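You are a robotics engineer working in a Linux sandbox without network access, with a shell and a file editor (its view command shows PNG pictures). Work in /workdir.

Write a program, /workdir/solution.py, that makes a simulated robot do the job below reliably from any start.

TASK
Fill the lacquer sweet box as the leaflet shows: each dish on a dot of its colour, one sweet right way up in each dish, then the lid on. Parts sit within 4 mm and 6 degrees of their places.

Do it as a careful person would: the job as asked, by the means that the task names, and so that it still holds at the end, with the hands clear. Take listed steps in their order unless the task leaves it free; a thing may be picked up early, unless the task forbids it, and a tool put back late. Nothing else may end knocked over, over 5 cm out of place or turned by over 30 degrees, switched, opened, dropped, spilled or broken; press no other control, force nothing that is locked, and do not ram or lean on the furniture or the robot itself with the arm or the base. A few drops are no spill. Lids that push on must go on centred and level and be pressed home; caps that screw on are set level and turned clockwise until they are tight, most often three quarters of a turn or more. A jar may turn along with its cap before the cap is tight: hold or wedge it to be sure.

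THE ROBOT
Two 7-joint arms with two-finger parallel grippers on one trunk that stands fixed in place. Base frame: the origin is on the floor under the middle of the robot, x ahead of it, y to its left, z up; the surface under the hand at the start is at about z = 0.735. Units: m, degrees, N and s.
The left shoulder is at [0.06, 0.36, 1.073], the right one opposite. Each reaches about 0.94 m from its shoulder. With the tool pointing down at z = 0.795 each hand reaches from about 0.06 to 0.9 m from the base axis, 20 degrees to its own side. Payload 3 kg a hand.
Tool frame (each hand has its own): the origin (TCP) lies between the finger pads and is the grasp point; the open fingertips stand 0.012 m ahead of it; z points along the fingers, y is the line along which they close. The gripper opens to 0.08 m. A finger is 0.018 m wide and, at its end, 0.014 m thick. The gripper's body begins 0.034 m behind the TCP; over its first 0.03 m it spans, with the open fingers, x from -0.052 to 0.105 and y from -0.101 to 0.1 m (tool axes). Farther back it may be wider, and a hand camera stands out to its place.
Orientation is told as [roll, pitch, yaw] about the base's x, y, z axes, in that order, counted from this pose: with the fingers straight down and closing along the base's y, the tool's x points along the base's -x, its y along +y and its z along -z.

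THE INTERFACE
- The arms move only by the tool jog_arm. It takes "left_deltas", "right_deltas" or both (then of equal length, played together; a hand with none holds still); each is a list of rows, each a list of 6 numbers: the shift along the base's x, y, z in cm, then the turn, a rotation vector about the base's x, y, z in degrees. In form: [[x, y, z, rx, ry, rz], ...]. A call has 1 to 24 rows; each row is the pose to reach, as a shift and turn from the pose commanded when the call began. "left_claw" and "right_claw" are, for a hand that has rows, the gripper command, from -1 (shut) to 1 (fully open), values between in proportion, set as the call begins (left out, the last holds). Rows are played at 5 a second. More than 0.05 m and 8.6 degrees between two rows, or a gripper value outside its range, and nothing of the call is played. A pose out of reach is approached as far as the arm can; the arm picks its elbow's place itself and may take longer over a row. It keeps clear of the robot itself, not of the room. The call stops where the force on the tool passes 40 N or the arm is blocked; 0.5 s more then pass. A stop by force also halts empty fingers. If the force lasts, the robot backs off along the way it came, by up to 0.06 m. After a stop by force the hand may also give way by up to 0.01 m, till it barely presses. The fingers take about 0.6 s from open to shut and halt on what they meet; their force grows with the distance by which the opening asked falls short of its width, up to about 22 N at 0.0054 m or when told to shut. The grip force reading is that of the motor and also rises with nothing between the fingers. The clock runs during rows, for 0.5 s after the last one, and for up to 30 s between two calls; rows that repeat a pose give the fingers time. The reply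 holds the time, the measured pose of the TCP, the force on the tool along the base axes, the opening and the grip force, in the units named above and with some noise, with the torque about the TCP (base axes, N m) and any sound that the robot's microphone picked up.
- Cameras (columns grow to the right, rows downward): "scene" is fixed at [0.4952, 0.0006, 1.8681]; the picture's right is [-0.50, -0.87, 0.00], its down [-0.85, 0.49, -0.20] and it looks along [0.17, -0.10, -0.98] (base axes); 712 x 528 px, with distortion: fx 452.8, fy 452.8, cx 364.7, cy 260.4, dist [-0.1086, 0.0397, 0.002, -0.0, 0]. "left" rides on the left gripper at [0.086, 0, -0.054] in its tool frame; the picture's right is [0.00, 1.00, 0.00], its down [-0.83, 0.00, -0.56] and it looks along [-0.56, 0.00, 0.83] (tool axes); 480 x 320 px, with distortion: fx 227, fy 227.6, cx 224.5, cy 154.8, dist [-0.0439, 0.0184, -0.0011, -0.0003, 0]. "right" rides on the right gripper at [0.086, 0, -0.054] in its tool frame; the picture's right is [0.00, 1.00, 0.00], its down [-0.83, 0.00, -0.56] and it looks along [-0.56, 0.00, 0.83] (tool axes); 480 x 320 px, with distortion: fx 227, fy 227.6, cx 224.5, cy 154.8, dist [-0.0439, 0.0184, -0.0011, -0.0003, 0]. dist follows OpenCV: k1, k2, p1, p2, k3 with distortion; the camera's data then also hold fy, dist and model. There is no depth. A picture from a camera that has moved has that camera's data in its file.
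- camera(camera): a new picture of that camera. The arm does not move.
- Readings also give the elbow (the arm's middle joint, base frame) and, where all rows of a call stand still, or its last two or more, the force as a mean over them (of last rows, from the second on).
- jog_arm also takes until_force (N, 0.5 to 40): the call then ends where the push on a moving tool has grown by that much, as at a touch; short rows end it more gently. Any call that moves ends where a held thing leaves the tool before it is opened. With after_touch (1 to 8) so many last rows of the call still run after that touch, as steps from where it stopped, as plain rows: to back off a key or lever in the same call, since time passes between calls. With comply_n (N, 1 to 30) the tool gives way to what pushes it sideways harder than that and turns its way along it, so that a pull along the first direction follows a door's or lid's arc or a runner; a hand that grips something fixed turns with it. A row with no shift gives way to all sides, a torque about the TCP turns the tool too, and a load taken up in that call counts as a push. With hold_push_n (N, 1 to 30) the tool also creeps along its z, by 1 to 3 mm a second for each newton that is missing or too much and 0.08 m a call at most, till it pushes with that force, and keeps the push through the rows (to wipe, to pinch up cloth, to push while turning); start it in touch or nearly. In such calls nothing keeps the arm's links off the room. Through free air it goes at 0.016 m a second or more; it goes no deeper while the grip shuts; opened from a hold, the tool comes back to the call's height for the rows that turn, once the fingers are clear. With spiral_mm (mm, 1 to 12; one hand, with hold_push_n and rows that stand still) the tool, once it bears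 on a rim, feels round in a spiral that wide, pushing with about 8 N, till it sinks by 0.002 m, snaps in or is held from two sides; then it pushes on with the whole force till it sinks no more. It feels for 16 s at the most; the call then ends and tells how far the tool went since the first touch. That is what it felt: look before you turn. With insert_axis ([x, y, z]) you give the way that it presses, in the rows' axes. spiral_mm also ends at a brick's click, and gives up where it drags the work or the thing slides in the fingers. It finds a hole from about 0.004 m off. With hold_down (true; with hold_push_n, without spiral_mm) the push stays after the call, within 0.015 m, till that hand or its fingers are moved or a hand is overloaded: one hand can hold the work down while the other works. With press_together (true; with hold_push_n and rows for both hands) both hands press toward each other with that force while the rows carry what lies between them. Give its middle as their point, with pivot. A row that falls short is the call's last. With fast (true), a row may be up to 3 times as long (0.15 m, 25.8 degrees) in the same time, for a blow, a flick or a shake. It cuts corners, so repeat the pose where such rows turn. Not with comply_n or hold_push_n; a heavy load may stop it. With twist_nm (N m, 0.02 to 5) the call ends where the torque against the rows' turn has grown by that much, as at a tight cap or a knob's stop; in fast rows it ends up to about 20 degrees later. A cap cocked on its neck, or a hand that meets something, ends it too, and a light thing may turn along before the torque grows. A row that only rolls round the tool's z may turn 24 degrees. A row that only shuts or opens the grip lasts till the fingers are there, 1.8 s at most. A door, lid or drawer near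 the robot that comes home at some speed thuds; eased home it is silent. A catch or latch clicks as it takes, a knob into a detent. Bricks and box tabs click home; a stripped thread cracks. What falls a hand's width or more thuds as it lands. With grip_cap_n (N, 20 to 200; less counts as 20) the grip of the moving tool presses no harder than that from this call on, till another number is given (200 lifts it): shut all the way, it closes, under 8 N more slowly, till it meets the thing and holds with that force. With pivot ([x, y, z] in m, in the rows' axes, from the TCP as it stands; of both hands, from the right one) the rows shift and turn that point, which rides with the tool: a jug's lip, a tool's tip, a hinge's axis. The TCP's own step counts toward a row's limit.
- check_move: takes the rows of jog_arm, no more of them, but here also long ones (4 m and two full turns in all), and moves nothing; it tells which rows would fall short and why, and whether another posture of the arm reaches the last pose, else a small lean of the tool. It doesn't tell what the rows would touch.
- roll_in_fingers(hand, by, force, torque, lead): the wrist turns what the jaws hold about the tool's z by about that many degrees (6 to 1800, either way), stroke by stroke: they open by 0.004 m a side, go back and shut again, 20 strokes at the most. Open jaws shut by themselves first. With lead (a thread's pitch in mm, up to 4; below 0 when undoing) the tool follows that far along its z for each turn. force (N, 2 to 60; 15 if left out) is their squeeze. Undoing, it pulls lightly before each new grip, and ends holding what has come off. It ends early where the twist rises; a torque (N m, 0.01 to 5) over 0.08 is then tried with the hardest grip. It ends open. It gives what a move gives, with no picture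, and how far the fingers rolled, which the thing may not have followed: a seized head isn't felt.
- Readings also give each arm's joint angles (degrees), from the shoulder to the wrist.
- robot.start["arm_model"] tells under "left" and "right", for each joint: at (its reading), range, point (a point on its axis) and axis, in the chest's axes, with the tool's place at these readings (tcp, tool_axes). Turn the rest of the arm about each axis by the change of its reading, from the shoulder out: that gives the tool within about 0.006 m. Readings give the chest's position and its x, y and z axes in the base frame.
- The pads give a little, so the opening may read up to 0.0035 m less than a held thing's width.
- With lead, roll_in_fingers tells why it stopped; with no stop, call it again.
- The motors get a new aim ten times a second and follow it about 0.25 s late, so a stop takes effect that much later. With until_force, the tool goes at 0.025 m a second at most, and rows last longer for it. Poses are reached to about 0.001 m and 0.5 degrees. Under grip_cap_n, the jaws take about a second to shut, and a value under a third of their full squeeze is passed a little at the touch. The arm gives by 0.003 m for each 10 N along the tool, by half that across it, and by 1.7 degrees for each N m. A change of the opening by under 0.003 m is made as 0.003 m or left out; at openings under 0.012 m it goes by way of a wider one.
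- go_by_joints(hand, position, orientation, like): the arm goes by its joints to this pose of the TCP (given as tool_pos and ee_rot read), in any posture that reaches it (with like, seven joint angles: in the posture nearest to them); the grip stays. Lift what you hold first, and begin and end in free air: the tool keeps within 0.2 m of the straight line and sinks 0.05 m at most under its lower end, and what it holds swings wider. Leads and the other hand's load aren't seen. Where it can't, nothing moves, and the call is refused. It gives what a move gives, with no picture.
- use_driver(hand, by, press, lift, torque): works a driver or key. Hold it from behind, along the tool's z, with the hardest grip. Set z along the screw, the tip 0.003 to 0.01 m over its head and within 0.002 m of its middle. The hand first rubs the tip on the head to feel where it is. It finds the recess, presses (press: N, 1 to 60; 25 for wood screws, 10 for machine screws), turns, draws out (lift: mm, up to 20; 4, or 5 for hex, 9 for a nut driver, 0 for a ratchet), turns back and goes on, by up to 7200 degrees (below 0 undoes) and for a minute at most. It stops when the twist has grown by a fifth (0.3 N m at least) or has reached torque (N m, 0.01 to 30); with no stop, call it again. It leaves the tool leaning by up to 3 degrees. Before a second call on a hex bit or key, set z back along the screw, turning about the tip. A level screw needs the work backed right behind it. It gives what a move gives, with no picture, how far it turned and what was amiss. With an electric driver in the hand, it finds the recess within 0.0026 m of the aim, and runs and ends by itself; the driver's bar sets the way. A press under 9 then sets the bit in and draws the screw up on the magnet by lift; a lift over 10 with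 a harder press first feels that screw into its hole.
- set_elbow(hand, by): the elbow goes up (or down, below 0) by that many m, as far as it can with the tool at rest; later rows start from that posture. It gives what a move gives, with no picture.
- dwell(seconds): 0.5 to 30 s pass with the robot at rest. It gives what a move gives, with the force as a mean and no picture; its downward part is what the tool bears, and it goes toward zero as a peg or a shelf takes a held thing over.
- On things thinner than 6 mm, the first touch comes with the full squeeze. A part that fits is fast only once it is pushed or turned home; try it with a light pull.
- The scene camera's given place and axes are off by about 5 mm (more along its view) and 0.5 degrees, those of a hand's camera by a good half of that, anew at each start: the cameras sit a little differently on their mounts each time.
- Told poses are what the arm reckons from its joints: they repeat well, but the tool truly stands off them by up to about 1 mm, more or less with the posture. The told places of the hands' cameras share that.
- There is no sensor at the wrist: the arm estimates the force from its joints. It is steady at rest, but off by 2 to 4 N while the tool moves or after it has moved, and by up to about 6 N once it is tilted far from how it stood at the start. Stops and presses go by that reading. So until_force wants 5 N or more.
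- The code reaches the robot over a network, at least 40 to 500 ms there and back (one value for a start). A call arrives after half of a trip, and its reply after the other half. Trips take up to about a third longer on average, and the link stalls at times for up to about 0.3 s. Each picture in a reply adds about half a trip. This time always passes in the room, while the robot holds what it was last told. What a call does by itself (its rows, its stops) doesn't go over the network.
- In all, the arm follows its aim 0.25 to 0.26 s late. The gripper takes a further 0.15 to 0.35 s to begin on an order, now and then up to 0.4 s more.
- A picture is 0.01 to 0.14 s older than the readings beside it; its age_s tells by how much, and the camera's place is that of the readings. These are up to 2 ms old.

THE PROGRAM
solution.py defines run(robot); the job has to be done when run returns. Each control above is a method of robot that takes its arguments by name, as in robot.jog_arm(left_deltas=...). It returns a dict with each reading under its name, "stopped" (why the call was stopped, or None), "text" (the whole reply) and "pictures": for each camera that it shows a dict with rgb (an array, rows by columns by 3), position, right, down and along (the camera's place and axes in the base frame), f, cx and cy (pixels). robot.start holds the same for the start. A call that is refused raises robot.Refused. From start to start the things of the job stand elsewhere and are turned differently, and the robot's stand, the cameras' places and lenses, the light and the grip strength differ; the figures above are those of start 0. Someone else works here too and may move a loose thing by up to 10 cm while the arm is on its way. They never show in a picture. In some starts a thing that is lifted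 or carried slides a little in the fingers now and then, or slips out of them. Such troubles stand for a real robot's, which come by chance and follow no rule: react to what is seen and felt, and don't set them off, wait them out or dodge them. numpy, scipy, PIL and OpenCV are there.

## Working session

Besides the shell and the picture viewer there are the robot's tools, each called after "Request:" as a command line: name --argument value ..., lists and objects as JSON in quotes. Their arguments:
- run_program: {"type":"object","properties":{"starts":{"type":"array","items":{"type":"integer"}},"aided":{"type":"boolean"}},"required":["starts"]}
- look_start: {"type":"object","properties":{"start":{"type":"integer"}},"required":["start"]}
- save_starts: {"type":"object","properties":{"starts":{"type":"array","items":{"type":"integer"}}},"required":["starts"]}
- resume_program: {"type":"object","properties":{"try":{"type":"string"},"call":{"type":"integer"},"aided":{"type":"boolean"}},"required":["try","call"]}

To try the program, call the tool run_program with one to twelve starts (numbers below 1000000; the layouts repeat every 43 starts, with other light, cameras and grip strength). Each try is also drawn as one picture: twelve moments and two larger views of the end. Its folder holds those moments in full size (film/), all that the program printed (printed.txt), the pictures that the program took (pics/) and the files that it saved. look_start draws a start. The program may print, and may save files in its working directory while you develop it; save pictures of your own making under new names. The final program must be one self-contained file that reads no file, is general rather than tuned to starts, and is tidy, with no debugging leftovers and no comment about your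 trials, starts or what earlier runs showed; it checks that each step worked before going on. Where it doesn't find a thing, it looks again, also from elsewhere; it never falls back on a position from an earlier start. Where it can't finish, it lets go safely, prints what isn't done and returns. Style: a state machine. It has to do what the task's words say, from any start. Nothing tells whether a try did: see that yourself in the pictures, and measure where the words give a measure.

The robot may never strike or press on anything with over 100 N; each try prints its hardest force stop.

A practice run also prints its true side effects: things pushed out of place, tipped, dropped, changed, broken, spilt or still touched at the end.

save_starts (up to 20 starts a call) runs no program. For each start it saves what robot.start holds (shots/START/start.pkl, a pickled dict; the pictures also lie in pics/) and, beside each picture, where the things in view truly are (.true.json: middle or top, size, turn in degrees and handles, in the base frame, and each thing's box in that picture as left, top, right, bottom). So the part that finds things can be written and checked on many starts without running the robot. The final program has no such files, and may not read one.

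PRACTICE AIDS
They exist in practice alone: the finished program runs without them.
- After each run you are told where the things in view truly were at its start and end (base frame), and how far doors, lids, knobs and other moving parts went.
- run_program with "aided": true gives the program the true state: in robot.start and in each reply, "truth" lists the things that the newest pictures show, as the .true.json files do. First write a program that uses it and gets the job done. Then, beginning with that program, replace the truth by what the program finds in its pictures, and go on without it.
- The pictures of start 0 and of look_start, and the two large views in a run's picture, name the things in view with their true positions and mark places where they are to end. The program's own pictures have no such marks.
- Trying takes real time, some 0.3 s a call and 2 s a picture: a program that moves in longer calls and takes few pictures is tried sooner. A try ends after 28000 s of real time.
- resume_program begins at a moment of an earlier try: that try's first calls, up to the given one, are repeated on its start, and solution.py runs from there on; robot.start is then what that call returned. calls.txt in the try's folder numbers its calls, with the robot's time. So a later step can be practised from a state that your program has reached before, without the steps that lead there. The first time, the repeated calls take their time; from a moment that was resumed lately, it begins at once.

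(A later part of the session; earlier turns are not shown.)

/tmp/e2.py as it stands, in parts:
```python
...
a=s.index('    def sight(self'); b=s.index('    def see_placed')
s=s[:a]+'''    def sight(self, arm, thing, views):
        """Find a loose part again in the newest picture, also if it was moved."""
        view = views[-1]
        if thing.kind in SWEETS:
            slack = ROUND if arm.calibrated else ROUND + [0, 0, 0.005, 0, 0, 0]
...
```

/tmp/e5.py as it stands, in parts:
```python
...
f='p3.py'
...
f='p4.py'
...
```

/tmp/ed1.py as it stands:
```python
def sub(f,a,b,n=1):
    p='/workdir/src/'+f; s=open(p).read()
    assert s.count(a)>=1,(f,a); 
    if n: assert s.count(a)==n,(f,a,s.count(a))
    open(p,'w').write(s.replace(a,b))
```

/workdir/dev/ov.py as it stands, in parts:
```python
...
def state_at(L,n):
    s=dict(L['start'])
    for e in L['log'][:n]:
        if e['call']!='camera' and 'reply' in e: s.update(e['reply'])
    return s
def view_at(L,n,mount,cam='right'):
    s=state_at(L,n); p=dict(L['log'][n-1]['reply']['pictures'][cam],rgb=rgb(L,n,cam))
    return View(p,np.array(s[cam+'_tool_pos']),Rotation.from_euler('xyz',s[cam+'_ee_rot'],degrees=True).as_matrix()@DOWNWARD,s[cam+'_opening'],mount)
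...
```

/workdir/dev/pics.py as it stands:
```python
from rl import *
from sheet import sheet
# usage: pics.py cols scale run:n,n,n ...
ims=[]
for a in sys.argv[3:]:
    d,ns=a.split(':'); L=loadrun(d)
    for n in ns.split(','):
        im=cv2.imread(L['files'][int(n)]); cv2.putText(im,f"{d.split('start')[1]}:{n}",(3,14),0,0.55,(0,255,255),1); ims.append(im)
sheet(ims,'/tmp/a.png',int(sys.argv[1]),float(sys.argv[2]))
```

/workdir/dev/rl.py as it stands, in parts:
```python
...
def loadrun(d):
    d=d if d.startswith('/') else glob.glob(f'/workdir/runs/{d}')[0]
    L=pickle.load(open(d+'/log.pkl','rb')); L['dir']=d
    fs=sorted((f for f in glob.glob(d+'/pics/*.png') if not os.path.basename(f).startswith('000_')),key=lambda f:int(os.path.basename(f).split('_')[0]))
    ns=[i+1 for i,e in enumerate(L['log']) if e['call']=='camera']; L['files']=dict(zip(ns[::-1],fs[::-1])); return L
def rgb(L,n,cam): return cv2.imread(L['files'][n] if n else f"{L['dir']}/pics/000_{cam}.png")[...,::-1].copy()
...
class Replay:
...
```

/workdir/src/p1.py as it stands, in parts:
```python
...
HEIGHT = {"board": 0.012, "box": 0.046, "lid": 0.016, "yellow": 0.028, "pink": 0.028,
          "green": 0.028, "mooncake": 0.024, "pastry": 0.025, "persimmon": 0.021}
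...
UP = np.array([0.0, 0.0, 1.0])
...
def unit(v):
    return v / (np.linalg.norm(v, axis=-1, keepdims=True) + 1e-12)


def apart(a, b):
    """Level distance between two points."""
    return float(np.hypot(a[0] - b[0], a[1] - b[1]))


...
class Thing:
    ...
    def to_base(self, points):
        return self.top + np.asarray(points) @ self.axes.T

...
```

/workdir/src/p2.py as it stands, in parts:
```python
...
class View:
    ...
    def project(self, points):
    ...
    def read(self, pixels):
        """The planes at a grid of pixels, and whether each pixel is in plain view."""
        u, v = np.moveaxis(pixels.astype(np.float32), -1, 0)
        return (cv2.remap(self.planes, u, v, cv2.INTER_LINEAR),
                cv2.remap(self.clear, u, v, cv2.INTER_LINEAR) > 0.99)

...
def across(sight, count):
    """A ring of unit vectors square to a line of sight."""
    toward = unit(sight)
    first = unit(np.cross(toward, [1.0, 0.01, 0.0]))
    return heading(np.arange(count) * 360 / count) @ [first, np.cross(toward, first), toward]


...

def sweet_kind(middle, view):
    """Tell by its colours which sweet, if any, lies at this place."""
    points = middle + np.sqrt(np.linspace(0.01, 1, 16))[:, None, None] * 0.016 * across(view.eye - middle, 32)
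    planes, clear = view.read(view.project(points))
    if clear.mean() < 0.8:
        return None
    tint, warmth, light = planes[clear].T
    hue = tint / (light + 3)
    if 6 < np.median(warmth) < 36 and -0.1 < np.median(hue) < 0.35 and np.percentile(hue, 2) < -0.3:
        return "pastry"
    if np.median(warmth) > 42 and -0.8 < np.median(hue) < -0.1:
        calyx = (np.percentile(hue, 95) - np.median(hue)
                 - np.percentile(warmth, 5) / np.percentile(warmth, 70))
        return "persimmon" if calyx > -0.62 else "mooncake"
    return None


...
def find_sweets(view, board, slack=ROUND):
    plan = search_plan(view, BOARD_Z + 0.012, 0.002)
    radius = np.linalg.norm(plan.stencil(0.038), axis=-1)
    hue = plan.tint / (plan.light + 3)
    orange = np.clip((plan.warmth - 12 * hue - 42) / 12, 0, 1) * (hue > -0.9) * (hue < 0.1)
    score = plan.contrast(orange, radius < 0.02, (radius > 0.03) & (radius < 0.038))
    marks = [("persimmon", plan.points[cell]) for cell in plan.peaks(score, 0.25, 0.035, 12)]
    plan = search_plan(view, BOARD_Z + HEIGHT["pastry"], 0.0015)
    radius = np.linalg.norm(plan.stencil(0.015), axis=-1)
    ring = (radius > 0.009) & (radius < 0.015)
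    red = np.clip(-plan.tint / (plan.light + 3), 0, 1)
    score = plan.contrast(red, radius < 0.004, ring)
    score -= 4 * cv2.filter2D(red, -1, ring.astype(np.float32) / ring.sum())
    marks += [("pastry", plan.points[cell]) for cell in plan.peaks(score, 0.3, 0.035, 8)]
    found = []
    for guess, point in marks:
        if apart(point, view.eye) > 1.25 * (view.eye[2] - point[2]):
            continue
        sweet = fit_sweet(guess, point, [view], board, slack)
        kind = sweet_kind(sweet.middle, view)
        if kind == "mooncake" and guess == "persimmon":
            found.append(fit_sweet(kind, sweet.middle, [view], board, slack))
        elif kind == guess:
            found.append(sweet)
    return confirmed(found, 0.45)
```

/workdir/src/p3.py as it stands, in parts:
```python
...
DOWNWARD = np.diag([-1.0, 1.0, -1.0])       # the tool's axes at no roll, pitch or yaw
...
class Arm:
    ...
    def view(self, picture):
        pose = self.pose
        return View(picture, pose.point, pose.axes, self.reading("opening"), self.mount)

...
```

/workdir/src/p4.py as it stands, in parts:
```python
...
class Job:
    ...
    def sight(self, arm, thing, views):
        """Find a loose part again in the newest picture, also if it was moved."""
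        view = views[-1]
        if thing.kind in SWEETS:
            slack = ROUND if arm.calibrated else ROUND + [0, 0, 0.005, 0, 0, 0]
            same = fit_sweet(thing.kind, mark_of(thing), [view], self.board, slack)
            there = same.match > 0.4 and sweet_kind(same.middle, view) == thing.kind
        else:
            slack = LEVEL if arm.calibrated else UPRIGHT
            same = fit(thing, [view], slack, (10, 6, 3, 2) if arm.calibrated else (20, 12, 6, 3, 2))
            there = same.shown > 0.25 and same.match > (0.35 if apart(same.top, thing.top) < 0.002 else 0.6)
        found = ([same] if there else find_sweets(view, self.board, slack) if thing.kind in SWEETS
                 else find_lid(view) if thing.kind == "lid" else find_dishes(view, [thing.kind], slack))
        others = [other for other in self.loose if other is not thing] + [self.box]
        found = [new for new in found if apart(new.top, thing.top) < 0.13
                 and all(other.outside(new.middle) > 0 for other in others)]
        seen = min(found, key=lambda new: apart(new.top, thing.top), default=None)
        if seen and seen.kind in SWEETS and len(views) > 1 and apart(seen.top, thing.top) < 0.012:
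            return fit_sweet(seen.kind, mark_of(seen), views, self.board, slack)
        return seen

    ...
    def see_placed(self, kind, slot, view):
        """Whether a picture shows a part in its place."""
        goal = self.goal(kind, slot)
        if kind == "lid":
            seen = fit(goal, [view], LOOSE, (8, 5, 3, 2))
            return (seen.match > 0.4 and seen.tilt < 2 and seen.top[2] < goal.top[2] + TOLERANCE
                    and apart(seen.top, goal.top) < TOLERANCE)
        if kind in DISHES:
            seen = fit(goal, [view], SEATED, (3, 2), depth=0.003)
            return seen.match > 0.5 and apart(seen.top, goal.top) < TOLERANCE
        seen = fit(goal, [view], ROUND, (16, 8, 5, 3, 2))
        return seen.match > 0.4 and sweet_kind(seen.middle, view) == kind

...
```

View /tmp/a.png

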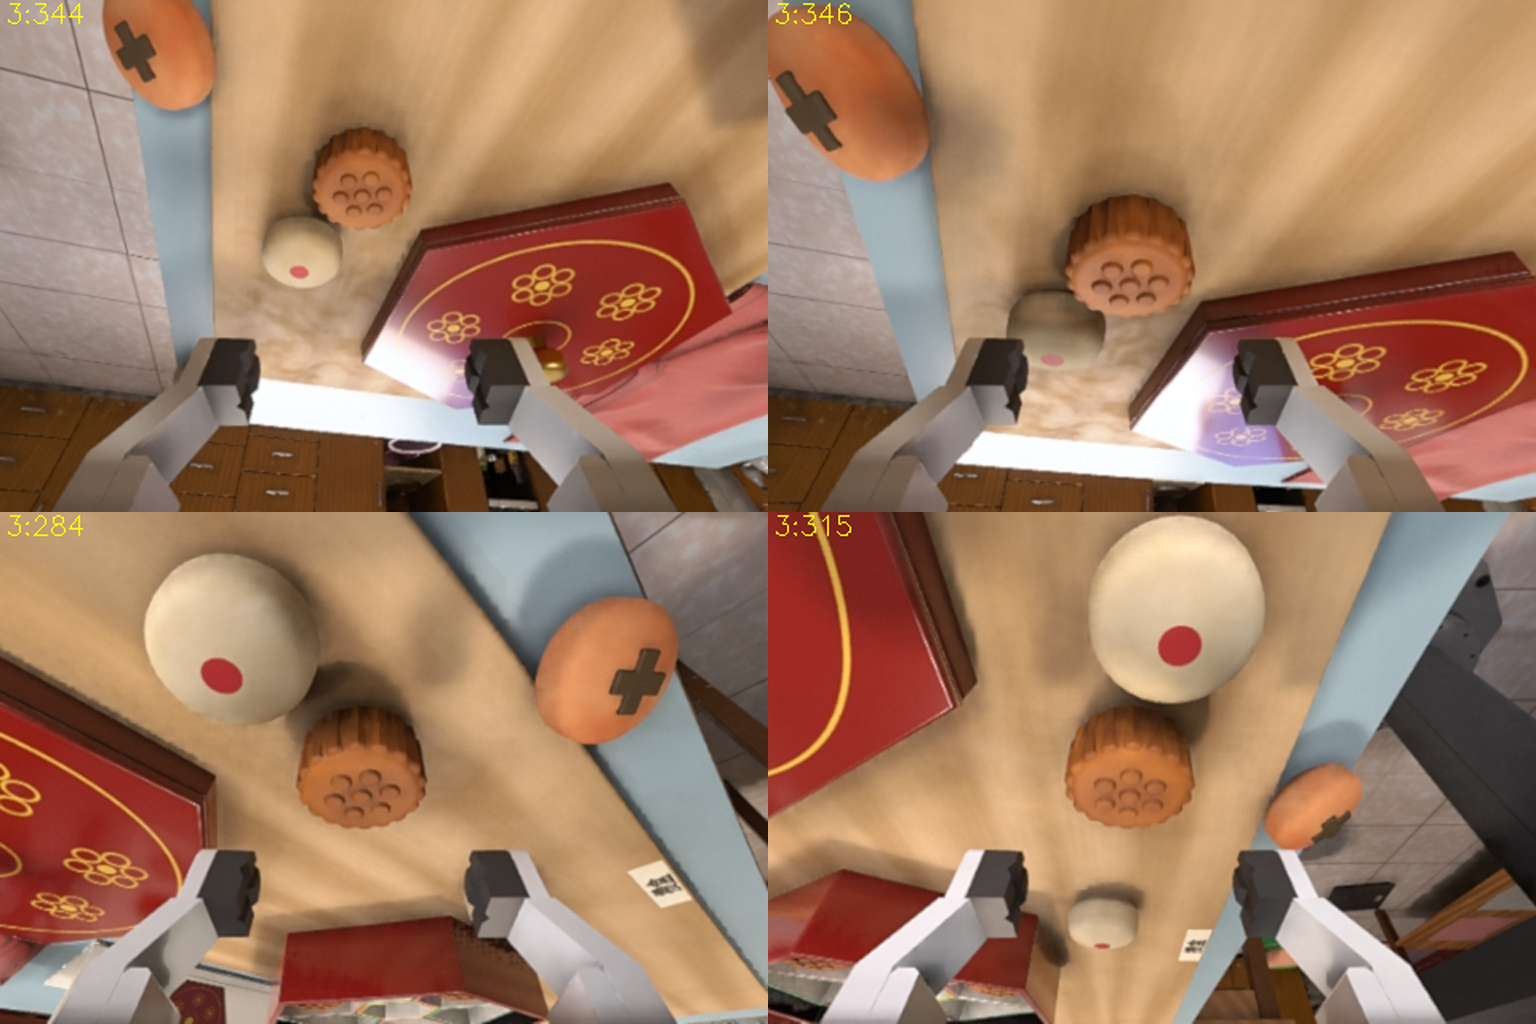

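```bash
cd /workdir; ls runs | tr '\n' ' '; cat dev/sheet.py; python - <<'E'
import sys; sys.path.insert(0,'dev')
from rl import *
L=loadrun('028_start3')
print(L['log'][343]['reply']['truth'][:12])
print(L['log'][343]['reply']['pictures']['right'])
E
```

```text
004_start11 005_start1 006_start1 007_start1 008_start1 009_start1 010_start16 010_start17 010_start25 010_start33 010_start4 010_start57 011_start1 011_start17 011_start25 011_start4 012_start1 012_start17 012_start25 012_start4 013_start1 013_start17 013_start25 013_start4 014_start1 014_start16 014_start17 014_start25 014_start33 014_start4 015_start17 015_start25 015_start4 016_start10 016_start12 016_start17 016_start2 016_start25 016_start3 016_start4 016_start5 016_start6 016_start7 016_start8 016_start9 017_start25 018_start25 019_start25 020_start25 021_start1 021_start5 021_start6 021_start7 021_start9 022_start10 022_start14 022_start2 022_start25 022_start27 022_start3 022_start33 022_start35 022_start4 022_start42 022_start5 022_start6 023_start128 023_start171 023_start214 023_start257 023_start42 023_start85 024_start3 025_start128 025_start171 025_start214 025_start257 025_start300 025_start343 025_start42 025_start85 026_start10 026_start12 026_start13 026_start14 026_start15 026_start18 026_start19 026_start27 026_start3 026_start31 026_start36 026_start40 027_start27 028_start20 028_start21 028_start22 028_start23 028_start24 028_start26 028_start27 028_start28 028_start29 028_start3 028_start30 028_start32 029_start42 030_start23 030_start66 031_start23 032_start23 033_start23 import sys, cv2, numpy as np
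def sheet(files, out, cols=3, scale=1.0, rot=False):
    ims=[]
    for f in files:
        im=cv2.imread(f) if isinstance(f,str) else f
        if rot: im=im[::-1,::-1].copy()
        im=cv2.resize(im,(int(480*scale),int(320*scale)),interpolation=cv2.INTER_CUBIC)
        if isinstance(f,str): cv2.putText(im,f.split('/')[-1][:-4],(3,12),0,0.45,(0,255,255),1)
        ims.append(im)
    while len(ims)%cols: ims.append(ims[0]*0)
    cv2.imwrite(out,np.vstack([np.hstack(ims[i:i+cols]) for i in range(0,len(ims),cols)]))
if __name__=='__main__':
    sheet(sys.argv[5:], sys.argv[1], int(sys.argv[2]), float(sys.argv[3]), sys.argv[4]=='1')
[{'name': 'pink fan dish', 'centre': [0.83, -0.186, 0.767], 'size': [0.11, 0.065, 0.028], 'yaw': 30.0, 'tilt': 0, 'foot_top_z': [0.753, 0.781]}, {'name': 'mooncake', 'centre': [0.641, -0.343, 0.759], 'size': [0.042, 0.042, 0.024], 'yaw': -8.0, 'tilt': 0, 'foot_top_z': [0.747, 0.771]}, {'name': 'green fan dish', 'centre': [0.765, -0.074, 0.767], 'size': [0.11, 0.065, 0.028], 'yaw': -150.0, 'tilt': 0, 'foot_top_z': [0.753, 0.781]}, {'name': 'white pastry', 'centre': [0.649, -0.205, 0.759], 'size': [0.045, 0.045, 0.025], 'yaw': -51.0, 'tilt': 0, 'foot_top_z': [0.747, 0.772]}, {'name': 'mooncake', 'centre': [0.729, -0.131, 0.769], 'size': [0.042, 0.042, 0.024], 'yaw': 162.0, 'tilt': 0, 'foot_top_z': [0.757, 0.781]}, {'name': 'green fan dish', 'centre': [0.863, -0.131, 0.767], 'size': [0.11, 0.065, 0.028], 'yaw': 90.0, 'tilt': 0, 'foot_top_z': [0.753, 0.781]}, {'name': 'white pastry', 'centre': [0.622, -0.397, 0.759], 'size': [0.045, 0.045, 0.025], 'yaw': -90.0, 'tilt': 0, 'foot_top_z': [0.747, 0.772]}, {'name': 'pink fan dish', 'centre': [0.83, -0.074, 0.767], 'size': [0.11, 0.065, 0.028], 'yaw': 150.0, 'tilt': 0, 'foot_top_z': [0.753, 0.781]}, {'name':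 'mooncake', 'centre': [0.832, -0.19, 0.769], 'size': [0.042, 0.042, 0.024], 'yaw': 44.0, 'tilt': 0, 'foot_top_z': [0.757, 0.781]}, {'name': 'green fan dish', 'centre': [0.766, -0.187, 0.767], 'size': [0.11, 0.065, 0.028], 'yaw': -30.0, 'tilt': 0, 'foot_top_z': [0.753, 0.781]}, {'name': 'white pastry', 'centre': [0.555, -0.6, 0.747], 'size': [0.045, 0.045, 0.025], 'yaw': 128.0, 'tilt': 0, 'foot_top_z': [0.735, 0.76]}, {'name': 'yellow six-sided dish', 'centre': [0.798, -0.13, 0.767], 'size': [0.071, 0.061, 0.028], 'yaw': 150.0, 'tilt': 0, 'foot_top_z': [0.753, 0.781]}]
{'position': array([ 0.62, -0.25,  0.9 ]), 'right': array([ 0.97,  0.26, -0.01]), 'down': array([ 0.19, -0.69,  0.69]), 'along': array([ 0.18, -0.67, -0.72]), 'f': 227.0, 'cx': 224.5, 'cy': 154.8, 'fy': 227.6, 'dist': array([-0.04,  0.02, -0.  , -0.  ,  0.  ]), 'model': 'radial', 'age_s': 0.03}
```

```bash
cd /workdir/dev; cat > kinds1.py <<'E'
from ov import *
import multiprocessing as mp
K={'mooncake':'mooncake','dried persimmon':'persimmon','white pastry':'pastry'}
def work(d):
    L=loadrun(d); out=[]
    if not L['start'].get('truth'): return out
    r=Replay(L,40); j=Job(r)
    import io,contextlib
    try:
        with contextlib.redirect_stdout(io.StringIO()):
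            st=j.locate_box
            while not j.right.calibrated: st=st()
    except Exception as e: pass
    mount=j.right.mount
    s=dict(L['start'])
    for n,e in enumerate(L['log'],1):
        if e['call']!='camera':
            if 'reply' in e: s.update(e['reply'])
            continue
        if e['kw']['camera']!='right' or n not in L['files']: continue
        T=[t for t in e['reply'].get('truth') or [] if t['name'] in K and K[t['name']]!='pastry']
        if not T: continue
        v=view_at(L,n,mount)
        box=[t for t in e['reply']['truth'] if t['name']=='lacquer sweet box']
        for t in T:
            kind=K[t['name']]; c=np.array(t['centre'])
            if t['tilt']>40 or c[2]>0.79: continue
            if apart(c,v.eye)>1.25*(v.eye[2]-c[2]): continue
            px=v.project(c[None])[0]
            if not(15<px[0]<465 and 15<px[1]<305): continue
            inbox=bool(box) and apart(box[0]['centre'],c)<0.09
            g=np.linspace(-0.024,0.024,49); X,Y=np.meshgrid(g,g)
            top=c+UP*HEIGHT[kind]/2
            P=top+np.stack([X,Y,0*X],-1)
            pl,cl=v.read(v.project(P))
            old=sweet_kind(c,v)
            u=v.project(P).astype(np.float32); im=cv2.remap(rgb(L,n,'right'),u[...,0],u[...,1],cv2.INTER_LINEAR)
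            out.append(dict(run=os.path.basename(d),n=n,kind=kind,c=c,tilt=t['tilt'],eye=v.eye,inbox=inbox,old=old,clear=cl,im=im,mount=mount))
    return out
ds=sorted(glob.glob('/workdir/runs/02[268]_*')+glob.glob('/workdir/runs/016_*')+glob.glob('/workdir/runs/021_*')+glob.glob('/workdir/runs/010_*'))
ds=[d for d in ds if os.path.exists(d+'/log.pkl')]
with mp.Pool(2) as p: R=sum(p.map(work,ds),[])
pickle.dump(R,open('/tmp/kinds.pkl','wb'))
import collections
print(len(R),collections.Counter((r['kind'],r['inbox'],r['old']) for r in R))
E
time python kinds1.py
```

```text
multiprocessing.pool.RemoteTraceback: 
"""
Traceback (most recent call last):
  File "/workdir/dev/kinds1.py", line 5, in work
    L=loadrun(d); out=[]
  File "/workdir/dev/rl.py", line 6, in loadrun
    L=pickle.load(open(d+'/log.pkl','rb')); L['dir']=d
                                            ~^^^^^^^
TypeError: list indices must be integers or slices, not str
"""

The above exception was the direct cause of the following exception:

Traceback (most recent call last):
  File "/workdir/dev/kinds1.py", line 42, in <module>
    with mp.Pool(2) as p: R=sum(p.map(work,ds),[])
                                ~~~~~^^^^^^^^^
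TypeError: list indices must be integers or slices, not str

real	1m5.304s
user	1m55.251s
sys	0m2.820s
```

```bash
cd /workdir/dev; sed -i "s/+glob.glob('\/workdir\/runs\/010_\*')//" kinds1.py; time python kinds1.py
```

```text
6301 Counter({('mooncake', False, 'mooncake'): 2288, ('mooncake', True, 'mooncake'): 1404, ('persimmon', False, 'persimmon'): 1395, ('mooncake', False, None): 554, ('mooncake', False, 'persimmon'): 278, ('mooncake', True, None): 218, ('persimmon', True, None): 66, ('mooncake', True, 'persimmon'): 36, ('persimmon', True, 'persimmon'): 35, ('persimmon', False, None): 24, ('persimmon', False, 'mooncake'): 2, ('mooncake', False, 'pastry'): 1})
real	1m13.426s
user	2m12.769s
sys	0m2.942s
```

```bash
cd /workdir/dev; cat > kinds2.py <<'E'
from ov import *
R=pickle.load(open('/tmp/kinds.pkl','rb'))
rng=np.random.default_rng(0)
def row(sel,n=24):
    idx=rng.permutation(len(sel))[:n]
    ims=[cv2.resize(sel[i]['im'][...,::-1],(64,64),interpolation=cv2.INTER_CUBIC) for i in idx]
    while len(ims)<n: ims.append(ims[0]*0)
    return np.hstack(ims)
rows=[]
for key in [('mooncake',False,'mooncake'),('mooncake',False,'persimmon'),('mooncake',False,'persimmon'),('mooncake',False,None),('mooncake',True,'mooncake'),('mooncake',True,None),('mooncake',True,'persimmon'),('persimmon',False,'persimmon'),('persimmon',False,'persimmon'),('persimmon',False,None),('persimmon',True,'persimmon'),('persimmon',True,None),('persimmon',False,'mooncake')]:
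    rows.append(row([r for r in R if (r['kind'],r['inbox'],r['old'])==key]))
cv2.imwrite('/tmp/a.png',np.vstack(rows))
E
python kinds2.py
```

```text
(no output)
```

View /tmp/a.png

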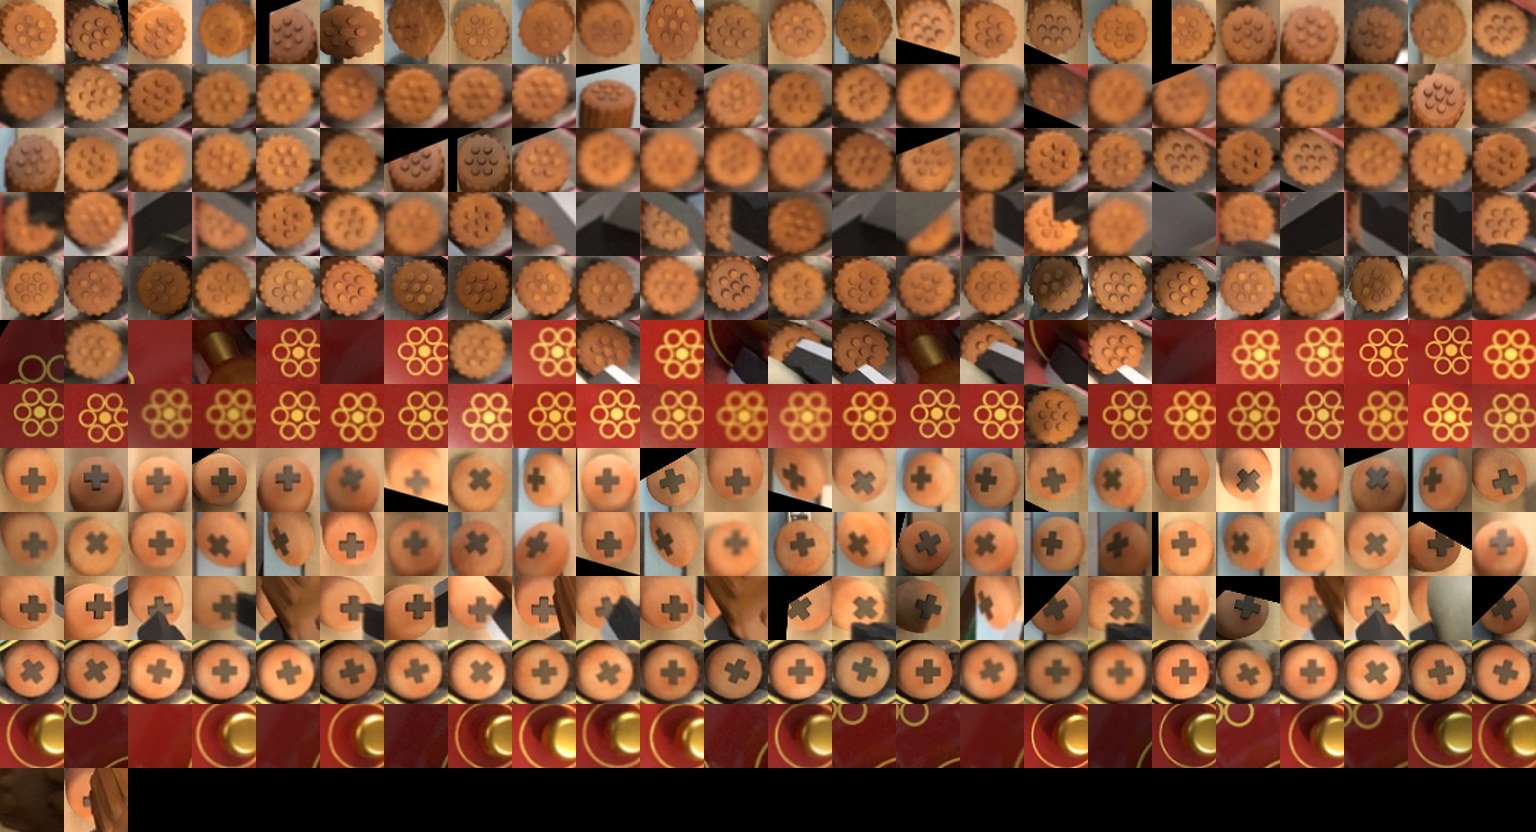

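```bash
cd /workdir/dev; cat > kinds3.py <<'E'
from ov import *
R=pickle.load(open('/tmp/kinds.pkl','rb'))
g=np.linspace(-24,24,49); X,Y=np.meshgrid(g,g); rad=np.hypot(X,Y)
def score(r):
    im=r['im'].astype(np.float32); rb=im[...,0]-im[...,2]
    spot=cv2.blur(rb,(5,5))
    return spot[rad<=6].min()/np.median(rb[rad<=16])
def hue(r):
    im=r['im'].astype(np.float32); return np.median((im[...,1]/(im[...,0]+1))[rad<14])
S={}
for r in R:
    if r['old'] is None or hue(r)<0.42 or r['clear'][rad<=8].mean()<1: continue
    r['s']=score(r); S.setdefault(r['kind'],[]).append(r)
rows=[]
for k,v in S.items():
    s=np.array([r['s'] for r in v]); print(k,len(s),np.percentile(s,[0,0.1,0.5,1,5,50,95,99,99.5,99.9,100]))
    v.sort(key=lambda r:r['s']*(1 if k=='mooncake' else -1))
    for a in (0,24):
        ims=[cv2.resize(r['im'][...,::-1],(64,64),interpolation=cv2.INTER_CUBIC) for r in v[a:a+24]]
        for im,r in zip(ims,v[a:]): cv2.putText(im,f"{r['s']:.2f}",(0,10),0,0.4,(255,255,255),1)
        rows.append(np.hstack(ims))
cv2.imwrite('/tmp/a.png',np.vstack(rows))
E
python kinds3.py
```

```text
persimmon 1419 [0.15 0.15 0.16 0.19 0.27 0.34 0.39 0.43 0.46 0.52 0.95]
mooncake 3956 [0.47 0.69 0.74 0.77 0.81 0.9  0.94 0.96 0.96 0.97 1.  ]
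```

View /tmp/a.png

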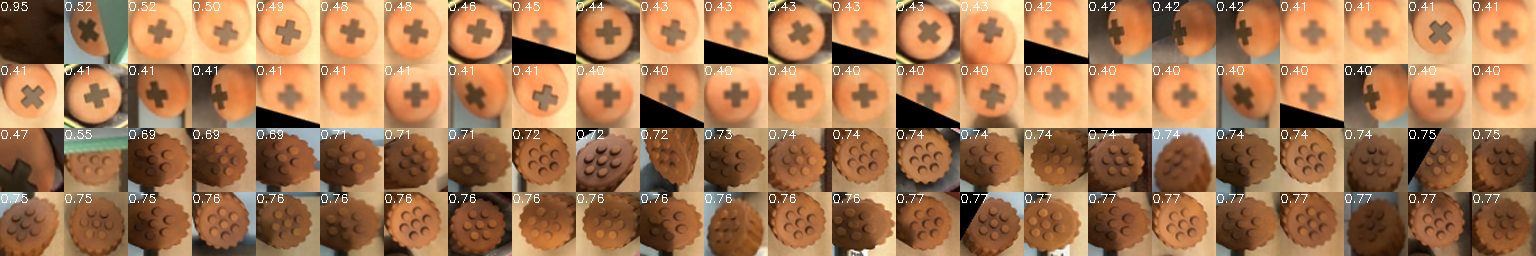

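```bash
cd /workdir; cp -r src /tmp/src_bak_033; python - <<'E'
exec(open('/tmp/ed1.py').read())
sub('p2.py','''def sweet_kind(middle, view):
    """Tell by its colours which sweet, if any, lies at this place."""
    points = middle + np.sqrt(np.linspace(0.01, 1, 16))[:, None, None] * 0.016 * across(view.eye - middle, 32)
    planes, clear = view.read(view.project(points))
''','''def sweet_kind(sweet, view):
    """Tell by its colours which sweet, if any, lies in this one's place."""
    disc = np.sqrt(np.linspace(0.01, 1, 16))[:, None, None] * across(view.eye - sweet.middle, 32)
    planes, clear = view.read(view.project(sweet.middle + 0.016 * disc))
''')
sub('p2.py','''        calyx = (np.percentile(hue, 95) - np.median(hue)
                 - np.percentile(warmth, 5) / np.percentile(warmth, 70))
        return "persimmon" if calyx > -0.62 else "mooncake"
''','''        # a persimmon's calyx is a dull spot on its top
        steps = np.linspace(-0.007, 0.007, 15)
        top = view.read(view.project(sweet.to_base(np.dstack(np.meshgrid(steps, steps, 0.0)))))[0]
        dullest = cv2.blur(top[..., 1] * (top[..., 2] + 3), (5, 5))[2:-2, 2:-2].min()
        return "persimmon" if dullest < 0.6 * np.median(warmth * (light + 3)) else "mooncake"
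''')
sub('p2.py','sweet_kind(sweet.middle, view)','sweet_kind(sweet, view)')
sub('p4.py','sweet_kind(same.middle, view)','sweet_kind(same, view)')
sub('p4.py','sweet_kind(seen.middle, view)','sweet_kind(seen, view)')
E
cd dev; cat > kinds4.py <<'E'
from ov import *
import multiprocessing as mp, collections
R=pickle.load(open('/tmp/kinds.pkl','rb'))
by=collections.defaultdict(list)
for r in R: by[r['run']].append(r)
def work(run):
    L=loadrun(run); out=[]; last=None; rng=np.random.default_rng(1)
    for r in by[run]:
        im=r['im'].astype(np.float32)
        if r['old'] is None or np.median((im[...,1]/(im[...,0]+1))[14:35,14:35])<0.42: continue
        if last!=r['n']: v=view_at(L,r['n'],r['mount']); last=r['n']
        res=[]
        for k in ('persimmon','mooncake'):
            t=Thing(k,r['c']+UP*HEIGHT[k]/2+np.r_[rng.normal(0,0.0012,2),0]); res.append(sweet_kind(t,v))
        out.append((r['kind'],*res,run,r['n'],r['tilt']))
    return out
with mp.Pool(2) as p: O=sum(p.map(work,list(by)),[])
print(collections.Counter(o[:3] for o in O))
print([o for o in O if any(k not in (None,o[0]) for k in o[1:3])][:40])
E
python kinds4.py; grep -n "persimmon" ../runs/028_start22/out.txt | tail -8 | cut -c1-250; tail -75 ../runs/028_start22/out.txt | head -48 | cut -c1-200
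```

```text
Counter({('mooncake', 'mooncake', 'mooncake'): 3984, ('persimmon', 'persimmon', 'persimmon'): 1425, ('mooncake', None, None): 6, ('mooncake', 'mooncake', None): 6, ('mooncake', 'persimmon', 'persimmon'): 6, ('mooncake', None, 'mooncake'): 3, ('persimmon', 'persimmon', None): 2, ('persimmon', 'mooncake', 'mooncake'): 2, ('persimmon', None, 'persimmon'): 1, ('persimmon', None, None): 1, ('persimmon', 'persimmon', 'mooncake'): 1, ('mooncake', 'mooncake', 'persimmon'): 1, ('mooncake', 'pastry', 'mooncake'): 1})
[('mooncake', 'persimmon', 'persimmon', '022_start2', 171, 20), ('mooncake', 'persimmon', 'persimmon', '022_start25', 198, 0), ('mooncake', 'persimmon', 'persimmon', '022_start3', 326, 0), ('mooncake', 'persimmon', 'persimmon', '022_start3', 337, 0), ('mooncake', 'persimmon', 'persimmon', '022_start3', 677, 0), ('persimmon', 'mooncake', 'mooncake', '022_start35', 226, 0), ('persimmon', 'persimmon', 'mooncake', '026_start10', 530, 33), ('mooncake', 'mooncake', 'persimmon', '026_start12', 9, 0), ('persimmon', 'mooncake', 'mooncake', '026_start19', 256, 0), ('mooncake', 'pastry', 'mooncake', '026_start27', 313, 0), ('mooncake', 'persimmon', 'persimmon', '028_start32', 407, 0)]
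48:   loose persimmon [0.5222, -0.2507, 0.768] yaw 0.0 tilt 0.0 m 0.92 sh 1.00 | true [0.522, -0.251, 0.757] yaw -90.0 tilt 0 err [0.2, 0.3, 0.5]
562:   loose persimmon [0.5219, -0.251, 0.768] yaw 0.0 tilt 0.0 m 0.92 sh 1.00 | true [0.522, -0.251, 0.757] yaw -90.0 tilt 0 err [-0.1, -0.0, 0.5]
594:   plan right around persimmon [0.5219, -0.251, 0.768] yaw 0.0 tilt 0.0 m 0.92 sh 1.00 | true [0.522, -0.251, 0.757] yaw -90.0 tilt 0 err [-0.1, -0.0, 0.5] -> slot 0 [0.698, -0.13, 0.777] pick [60.0, -0.0, 0.0] place [60.0, -0.0, 0.0] cost 10 cpu
598:   sight persimmon [0.5214, -0.2511, 0.768] yaw 0.0 tilt 0.0 m 0.96 sh 1.00 | true [0.522, -0.251, 0.757] yaw -90.0 tilt 0 err [-0.6, -0.1, 0.5]
601:   sight persimmon [0.5215, -0.251, 0.768] yaw 0.0 tilt 0.0 m 0.93 sh 1.00 | true [0.522, -0.251, 0.757] yaw -90.0 tilt 0 err [-0.5, 0.0, 0.5]
610:   check_hand persimmon [0.6976, -0.13, 0.8339] yaw 0.3 tilt 0.4 m 0.00 sh 0.00 | true [0.698, -0.131, 0.823] yaw -90.0 tilt 2 err [-0.4, 1.0, 0.4]
== drop_sweet (call 360)
361 t=673.4 r [0.6639, -0.0717, 0.8328] [0.2, 0.0, 104.9] F[0.2, -0.3, -0.7] o=0.0411 g=1.1
362 camera right
   check_hand pastry [0.6639, -0.0717, 0.8367] yaw 104.9 tilt 0.2 m 0.00 sh 0.00 | true [0.664, -0.072, 0.824] yaw -70.0 tilt 0 err [-0.1, 0.3, 0.2]
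   track_box True box [0.6972, -0.1302, 0.793] yaw -0.1 tilt 0.0 m 0.75 sh 0.39 | true [0.698, -0.13, 0.77] yaw -90.0 tilt 0 err [-0.8, -0.2, 0.0]
363 t=675.0 r [0.6641, -0.0718, 0.8278] [0.2, 0.0, 104.7] F[-0.3, -0.4, -0.9] o=0.0411 g=0.3
364 t=677.0 r [0.6645, -0.0711, 0.8028] [0.2, 0.0, 104.7] F[0.1, -0.5, -0.1] o=0.0411 g=0.7
365 t=678.5 r [0.6643, -0.0715, 0.7938] [0.2, 0.0, 105.2] F[-0.2, 0.0, 0.3] o=0.0411 g=0.9
366 t=680.2 r [0.6643, -0.0715, 0.7938] [0.2, 0.0, 105.2] F[-0.3, 0.1, 0.6] o=0.0501 g=0.0
367 t=681.8 r [0.6639, -0.0714, 0.8384] [0.2, 0.0, 105.2] F[-0.5, 0.9, 0.1] o=0.0501 g=0.0
== inspect (call 367)
368 t=685.9 r [0.6972, -0.1308, 0.9303] [0.0, 14.6, -0.2] F[0.3, 0.0, 0.2] o=0.0801 g=0.0
369 camera right
   track_box True box [0.6975, -0.1301, 0.793] yaw -0.3 tilt 0.0 m 0.88 sh 1.00 | true [0.698, -0.13, 0.77] yaw -90.0 tilt 0 err [-0.5, -0.1, 0.0]
== choose (call 369)
   plan right around persimmon [0.5219, -0.251, 0.768] yaw 0.0 tilt 0.0 m 0.92 sh 1.00 | true [0.522, -0.251, 0.757] yaw -90.0 tilt 0 err [-0.1, -0.0, 0.5] -> slot 0 [0.698, -0.13, 0.777] pick [60.0, 
== approach (call 369)
370 t=689.6 r [0.5219, -0.2509, 0.8517] [-0.2, 0.1, 60.3] F[0.3, 0.4, 0.5] o=0.0621 g=0.0
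371 camera right
   sight persimmon [0.5214, -0.2511, 0.768] yaw 0.0 tilt 0.0 m 0.96 sh 1.00 | true [0.522, -0.251, 0.757] yaw -90.0 tilt 0 err [-0.6, -0.1, 0.5]
372 t=691.3 r [0.5219, -0.2509, 0.802] [0.0, 0.3, 59.8] F[-0.9, -1.3, 1.3] o=0.0621 g=0.1
373 camera right
   sight persimmon [0.5215, -0.251, 0.768] yaw 0.0 tilt 0.0 m 0.93 sh 1.00 | true [0.522, -0.251, 0.757] yaw -90.0 tilt 0 err [-0.5, 0.0, 0.5]
== grasp (call 373)
374 t=693.0 r [0.5215, -0.2519, 0.7922] [-0.1, -0.3, 60.3] F[-0.1, -0.5, -0.2] o=0.0621 g=0.1
375 t=695.4 r [0.5214, -0.2504, 0.7665] [0.0, 0.3, 59.7] F[0.2, -0.2, 0.0] o=0.0621 g=0.0
376 t=697.3 r [0.5214, -0.2503, 0.7664] [0.0, 0.3, 59.8] F[0.1, -0.4, 0.0] o=0.0402 g=7.1
377 t=699.0 r [0.5214, -0.2505, 0.8381] [0.0, 0.3, 59.7] F[-1.0, -0.6, 0.3] o=0.0402 g=6.8
== drop_sweet (call 377)
378 t=701.2 r [0.6976, -0.13, 0.8323] [0.4, -0.1, 60.3] F[-0.5, -0.8, -0.3] o=0.0402 g=6.5
379 camera right
   check_hand persimmon [0.6976, -0.13, 0.8339] yaw 0.3 tilt 0.4 m 0.00 sh 0.00 | true [0.698, -0.131, 0.823] yaw -90.0 tilt 2 err [-0.4, 1.0, 0.4]
   track_box True box [0.6974, -0.1303, 0.793] yaw -0.2 tilt 0.0 m 0.76 sh 0.56 | true [0.698, -0.13, 0.77] yaw -90.0 tilt 0 err [-0.6, -0.3, 0.0]
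380 t=702.7 r [0.6977, -0.1301, 0.8278] [0.3, -0.2, 60.2] F[-0.3, -0.1, 0.7] o=0.0402 g=6.3
381 t=704.7 r [0.6976, -0.1308, 0.8029] [0.3, -0.2, 60.2] F[0.0, 0.7, -1.0] o=0.0402 g=6.7
382 t=706.2 r [0.6973, -0.1299, 0.7942] [0.3, -0.2, 60.2] F[-0.6, 0.7, -0.8] o=0.0402 g=7.0
383 t=708.0 r [0.6974, -0.1299, 0.7943] [0.3, 0.3, 60.2] F[-0.4, 0.7, -0.2] o=0.0501 g=0.0
384 t=709.5 r [0.6972, -0.1296, 0.8386] [0.3, 0.3, 60.2] F[-0.2, -0.4, -0.9] o=0.0501 g=0.1
== inspect (call 384)
385 t=712.5 r [0.698, -0.1296, 0.9303] [0.1, 14.8, -0.2] F[0.2, 0.3, 0.3] o=0.0801 g=0.1
386 camera right
   track_box True box [0.6978, -0.1303, 0.793] yaw -0.3 tilt 0.0 m 0.84 sh 1.00 | true [0.698, -0.13, 0.77] yaw -90.0 tilt 0 err [-0.2, -0.3, 0.0]
== choose (call 386)
   plan right knob lid [0.6928, -0.434, 0.763] yaw -0.2 tilt 0.0 m 0.65 sh 0.98 | true [0.692, -0.435, 0.768] yaw -90.0 tilt 0 err [0.8, 1.0, -13.0] -> slot 0 [0.698, -0.13, 0.798] pick [60.0, -0.0, 0
== approach (call 386)
387 t=714.4 r [0.6979, -0.1301, 0.9298] [0.0, 14.8, -0.1] F[-1.0, 0.0, 0.1] o=0.0801 g=0.0
388 t=717.3 r [0.6928, -0.4352, 0.8617] [-0.2, 0.0, 60.1] F[-1.5, -0.3, 1.2] o=0.0549 g=0.1
389 camera right
```

```bash
cd /workdir/dev; python endcheck.py '028_*' '026_*' | sed -E 's/ (gre|pin|yel)\((6[3-6]|0|1),-?[01]\)//g'; python - <<'E'
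from rl import *
L=loadrun('028_start22')
for n in (379,386):
    print(n,[ (t['name'],t['centre'],t['yaw'],t['tilt']) for t in L['log'][n-1]['reply']['truth'] if 'persim' in t['name'] or 'yellow' in t['name'] or 'lacquer sweet' in t['name']])
E
python pics.py 2 1.5 028_start22:379,386
```

```text
026_start10 561 14 moo(66,1) moo(68,-1) moo(69,1) pas(68,2) pas(69,-1) pas(69,0) per(1,0)
026_start12 507 14 moo(67,0) moo(68,-0) moo(68,0) pas(66,1) pas(68,0) pas(68,0) per(1,-0)
026_start13 368 14 moo(66,0) moo(68,1) moo(69,1) pas(67,0) pas(68,-0) pas(68,0) per(1,0)
026_start14 413 14 moo(68,0) moo(69,-1) moo(69,-1) pas(68,-0) pas(68,0) pas(69,0) per(0,0)
026_start15 403 14 moo(66,-1) moo(69,-1) moo(69,1) pas(67,0) pas(68,-1) pas(69,1) per(1,1)
026_start18 494 14 moo(68,-0) moo(68,0) moo(69,-1) pas(67,5) pas(68,0) pas(69,-1) per(1,-1)
026_start19 377 14 moo(67,-0) moo(68,-0) moo(68,1) pas(67,-0) pas(68,-1) pas(69,1) per(0,0)
026_start27 337 6
026_start3 300 6
026_start31 386 14 moo(67,-0) moo(67,0) moo(68,0) pas(68,1) pas(69,0) pas(69,1) per(0,0)
026_start36 442 14 moo(67,-0) moo(68,0) moo(69,-1) pas(68,-0) pas(69,-1) pas(69,1) per(1,1)
026_start40 429 14 moo(67,0) moo(67,0) moo(68,-1) pas(67,0) pas(68,-1) pas(69,1) per(1,-0)
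028_start20 458 14 gre(65,2) moo(67,1) moo(68,-0) moo(68,0) pas(68,-0) pas(68,1) pas(69,0) per(1,0) pin(65,2)
028_start21 392 14 moo(67,-0) moo(68,0) moo(69,0) pas(67,-1) pas(67,0) pas(68,1) per(1,1)
028_start22 386 14 moo(66,-0) moo(68,-0) moo(69,0) pas(67,-0) pas(67,-1) pas(68,0) per(4,-2)
028_start23 454 14 moo(67,2) moo(68,1) moo(69,0) pas(67,1) pas(69,0) pas(69,2) per(1,0,t1)
028_start24 564 14 moo(67,0) moo(68,-0) moo(69,0) pas(66,-1) pas(68,1) pas(69,-1) per(0,0)
028_start26 570 14 moo(67,-0) moo(67,0) moo(69,-1) pas(68,-1) pas(68,0) pas(69,1) per(0,0)
028_start27 442 14 moo(67,-0) moo(68,0) moo(69,2) pas(68,0) pas(68,0) pas(69,1) per(1,-1)
028_start28 395 14 moo(68,0) moo(69,0) moo(69,1) pas(67,0) pas(68,-1) pas(68,1) per(0,0)
028_start29 395 14 moo(67,0) moo(68,-1) moo(69,0) pas(67,-0) pas(68,1) pas(69,-2) per(2,-1)
028_start3 382 9 moo(69,-1) moo(69,1)
028_start30 353 14 moo(67,-0) moo(68,0) moo(69,-1) pas(68,-1) pas(68,-2) pas(69,-1) per(1,0)
028_start32 432 14 moo(68,-0) moo(68,-1) moo(68,0) pas(67,-0) pas(67,-1) pas(68,0) per(1,0)
379 [('yellow six-sided dish', [0.698, -0.131, 0.767], -90.0, 0), ('dried persimmon', [0.698, -0.131, 0.823], -90.0, 2), ('lacquer sweet box', [0.698, -0.13, 0.77], -90.0, 0)]
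386 [('yellow six-sided dish', [0.698, -0.131, 0.767], -90.0, 0), ('dried persimmon', [0.694, -0.128, 0.767], -90.0, 0), ('lacquer sweet box', [0.698, -0.13, 0.77], -90.0, 0)]
```

View /tmp/a.png

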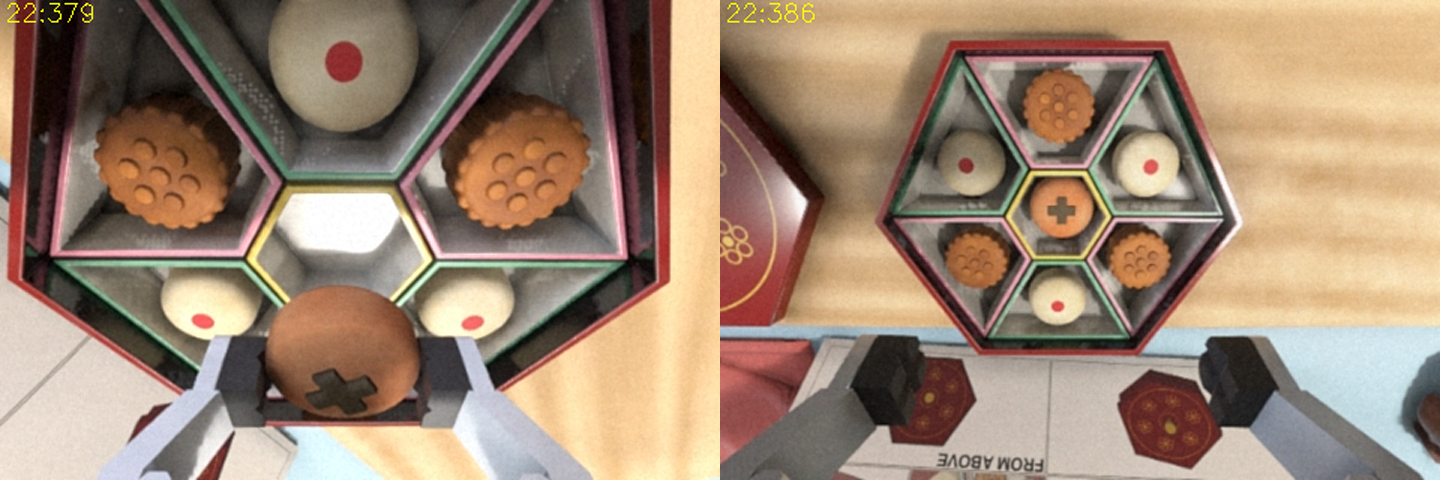

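```bash
cd /workdir/dev; cat > drops.py <<'E'
from ov import *
import collections
K={'mooncake':'mooncake','dried persimmon':'persimmon','white pastry':'pastry'}
D=collections.defaultdict(list)
for d in sorted(sum((glob.glob('/workdir/runs/'+a) for a in sys.argv[1:]),[])):
    if not os.path.exists(d+'/log.pkl'): continue
    L=loadrun(d); log=L['log']
    for i,e in enumerate(log):
        if e['call']!='jog_arm' or 'right_claw' not in e['kw'] or 'reply' not in e or i<5: continue
        r=e['reply']; prev=log[i-1].get('reply',{})
        if np.abs(e['kw']['right_deltas']).max()>0 or not 0.79<r['right_tool_pos'][2]<0.80 or not 0.037<prev.get('right_opening',0)<0.045 or e['kw']['right_claw']<0.1: continue
        a=[j for j in range(i-1,i-8,-1) if log[j]['call']=='camera']; b=[j for j in range(i+1,min(i+9,len(log))) if log[j]['call']=='camera']
        if not a or not b or not log[a[0]]['reply'].get('truth'): continue
        s=state_at(L,a[0]); p=np.array(r['right_tool_pos'])
        near=lambda T,p:min((t for t in T if t['name'] in K),key=lambda t:apart(t['centre'],p),default=None)
        h=near(log[a[0]]['reply']['truth'],s['right_tool_pos']); f=near(log[b[0]]['reply']['truth'],p)
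        if not h or not f or apart(f['centre'],p)>0.02: continue
        tool=Rotation.from_euler('xyz',r['right_ee_rot'],degrees=True).as_matrix()@DOWNWARD
        start=np.array(h['centre'])-s['right_tool_pos']+p
        v=(np.array(f['centre'])-start)*[1000,1000,0]
        D[K[h['name']]].append((v@unit(tool[:,1]*[1,1,0]),v@unit(tool[:,0]*[1,1,0]),os.path.basename(d),i+1,prev['right_opening'],prev['right_finger_force'],r['right_opening'],h['tilt'],r['right_ee_rot'][:2],round((start[2]-f['centre'][2])*1000)))
for k,v in D.items():
    a=np.array([x[:2] for x in v]); print(k,len(v),'mean',a.mean(0),'sd',a.std(0))
    for x in sorted(v,key=lambda x:-np.hypot(*x[:2]))[:7]: print('   ',np.round(x[:2],1),*x[2:])
E
python drops.py '028_*' '026_*' '022_*' '021_*' '016_*'
```

```text
mooncake 113 mean [ 0.06 -0.02] sd [0.54 0.52]
    [-1.9  1.2] 028_start27 278 0.0405 9.4 0.0503 0 [0.0, 0.2] 13
    [-1.6 -1. ] 026_start13 259 0.0406 6.6 0.0506 1 [-0.2, 0.0] 14
    [ 1.8 -0.3] 028_start23 271 0.04 10.3 0.05 0 [-0.2, 0.1] 14
    [-1.4 -0.7] 016_start6 618 0.0411 4.0 0.05 1 [-0.3, -0.3] 14
    [-1.1  1.1] 022_start6 216 0.0405 6.5 0.0503 0 [0.2, -0.2] 14
    [ 1.3 -0.8] 026_start40 257 0.041 5.5 0.05 0 [0.2, -0.1] 15
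    [ 0.8 -1.2] 026_start15 195 0.0402 10.8 0.0503 1 [-0.4, 0.2] 14
persimmon 35 mean [0.14 0.06] sd [0.97 0.59]
    [ 4.7 -0.6] 028_start22 383 0.0402 7.0 0.0501 2 [0.3, 0.3] 18
    [-1.   1.9] 028_start32 411 0.0398 7.1 0.0499 0 [0.1, 0.1] 19
    [1.2 0.8] 028_start27 422 0.0394 11.5 0.0495 1 [0.5, 0.3] 20
    [-0.9  1. ] 026_start12 504 0.0395 8.9 0.0505 0 [0.2, 0.0] 19
    [-0.7 -1. ] 026_start15 381 0.0393 10.3 0.0504 1 [0.2, 0.0] 18
    [0.6 1. ] 016_start9 334 0.041 4.4 0.05 0 [-0.1, 0.2] 19
    [-1.  -0.4] 028_start20 438 0.0403 9.1 0.05 0 [0.0, 0.0] 20
pastry 112 mean [0.07 0.06] sd [0.72 0.57]
    [5.3 2.8] 026_start18 345 0.042 0.1 0.05 1 [0.2, 0.2] 17
    [1.8 0.8] 016_start4 490 0.0372 4.1 0.0502 0 [-0.1, 0.5] 19
    [1.4 0.6] 028_start24 355 0.0413 0.1 0.0503 0 [0.1, 0.1] -39
    [-0.4 -1.4] 026_start31 347 0.0418 0.0 0.0496 0 [0.2, -0.1] 17
    [1.1 0.7] 022_start35 391 0.0405 1.4 0.0495 0 [-0.1, -0.1] 17
    [-0.6 -1.2] 028_start29 270 0.0413 0.9 0.0504 0 [0.0, 0.0] 18
    [-0.6 -1.1] 022_start25 316 0.0403 1.2 0.0504 0 [0.2, -0.2] 16
```

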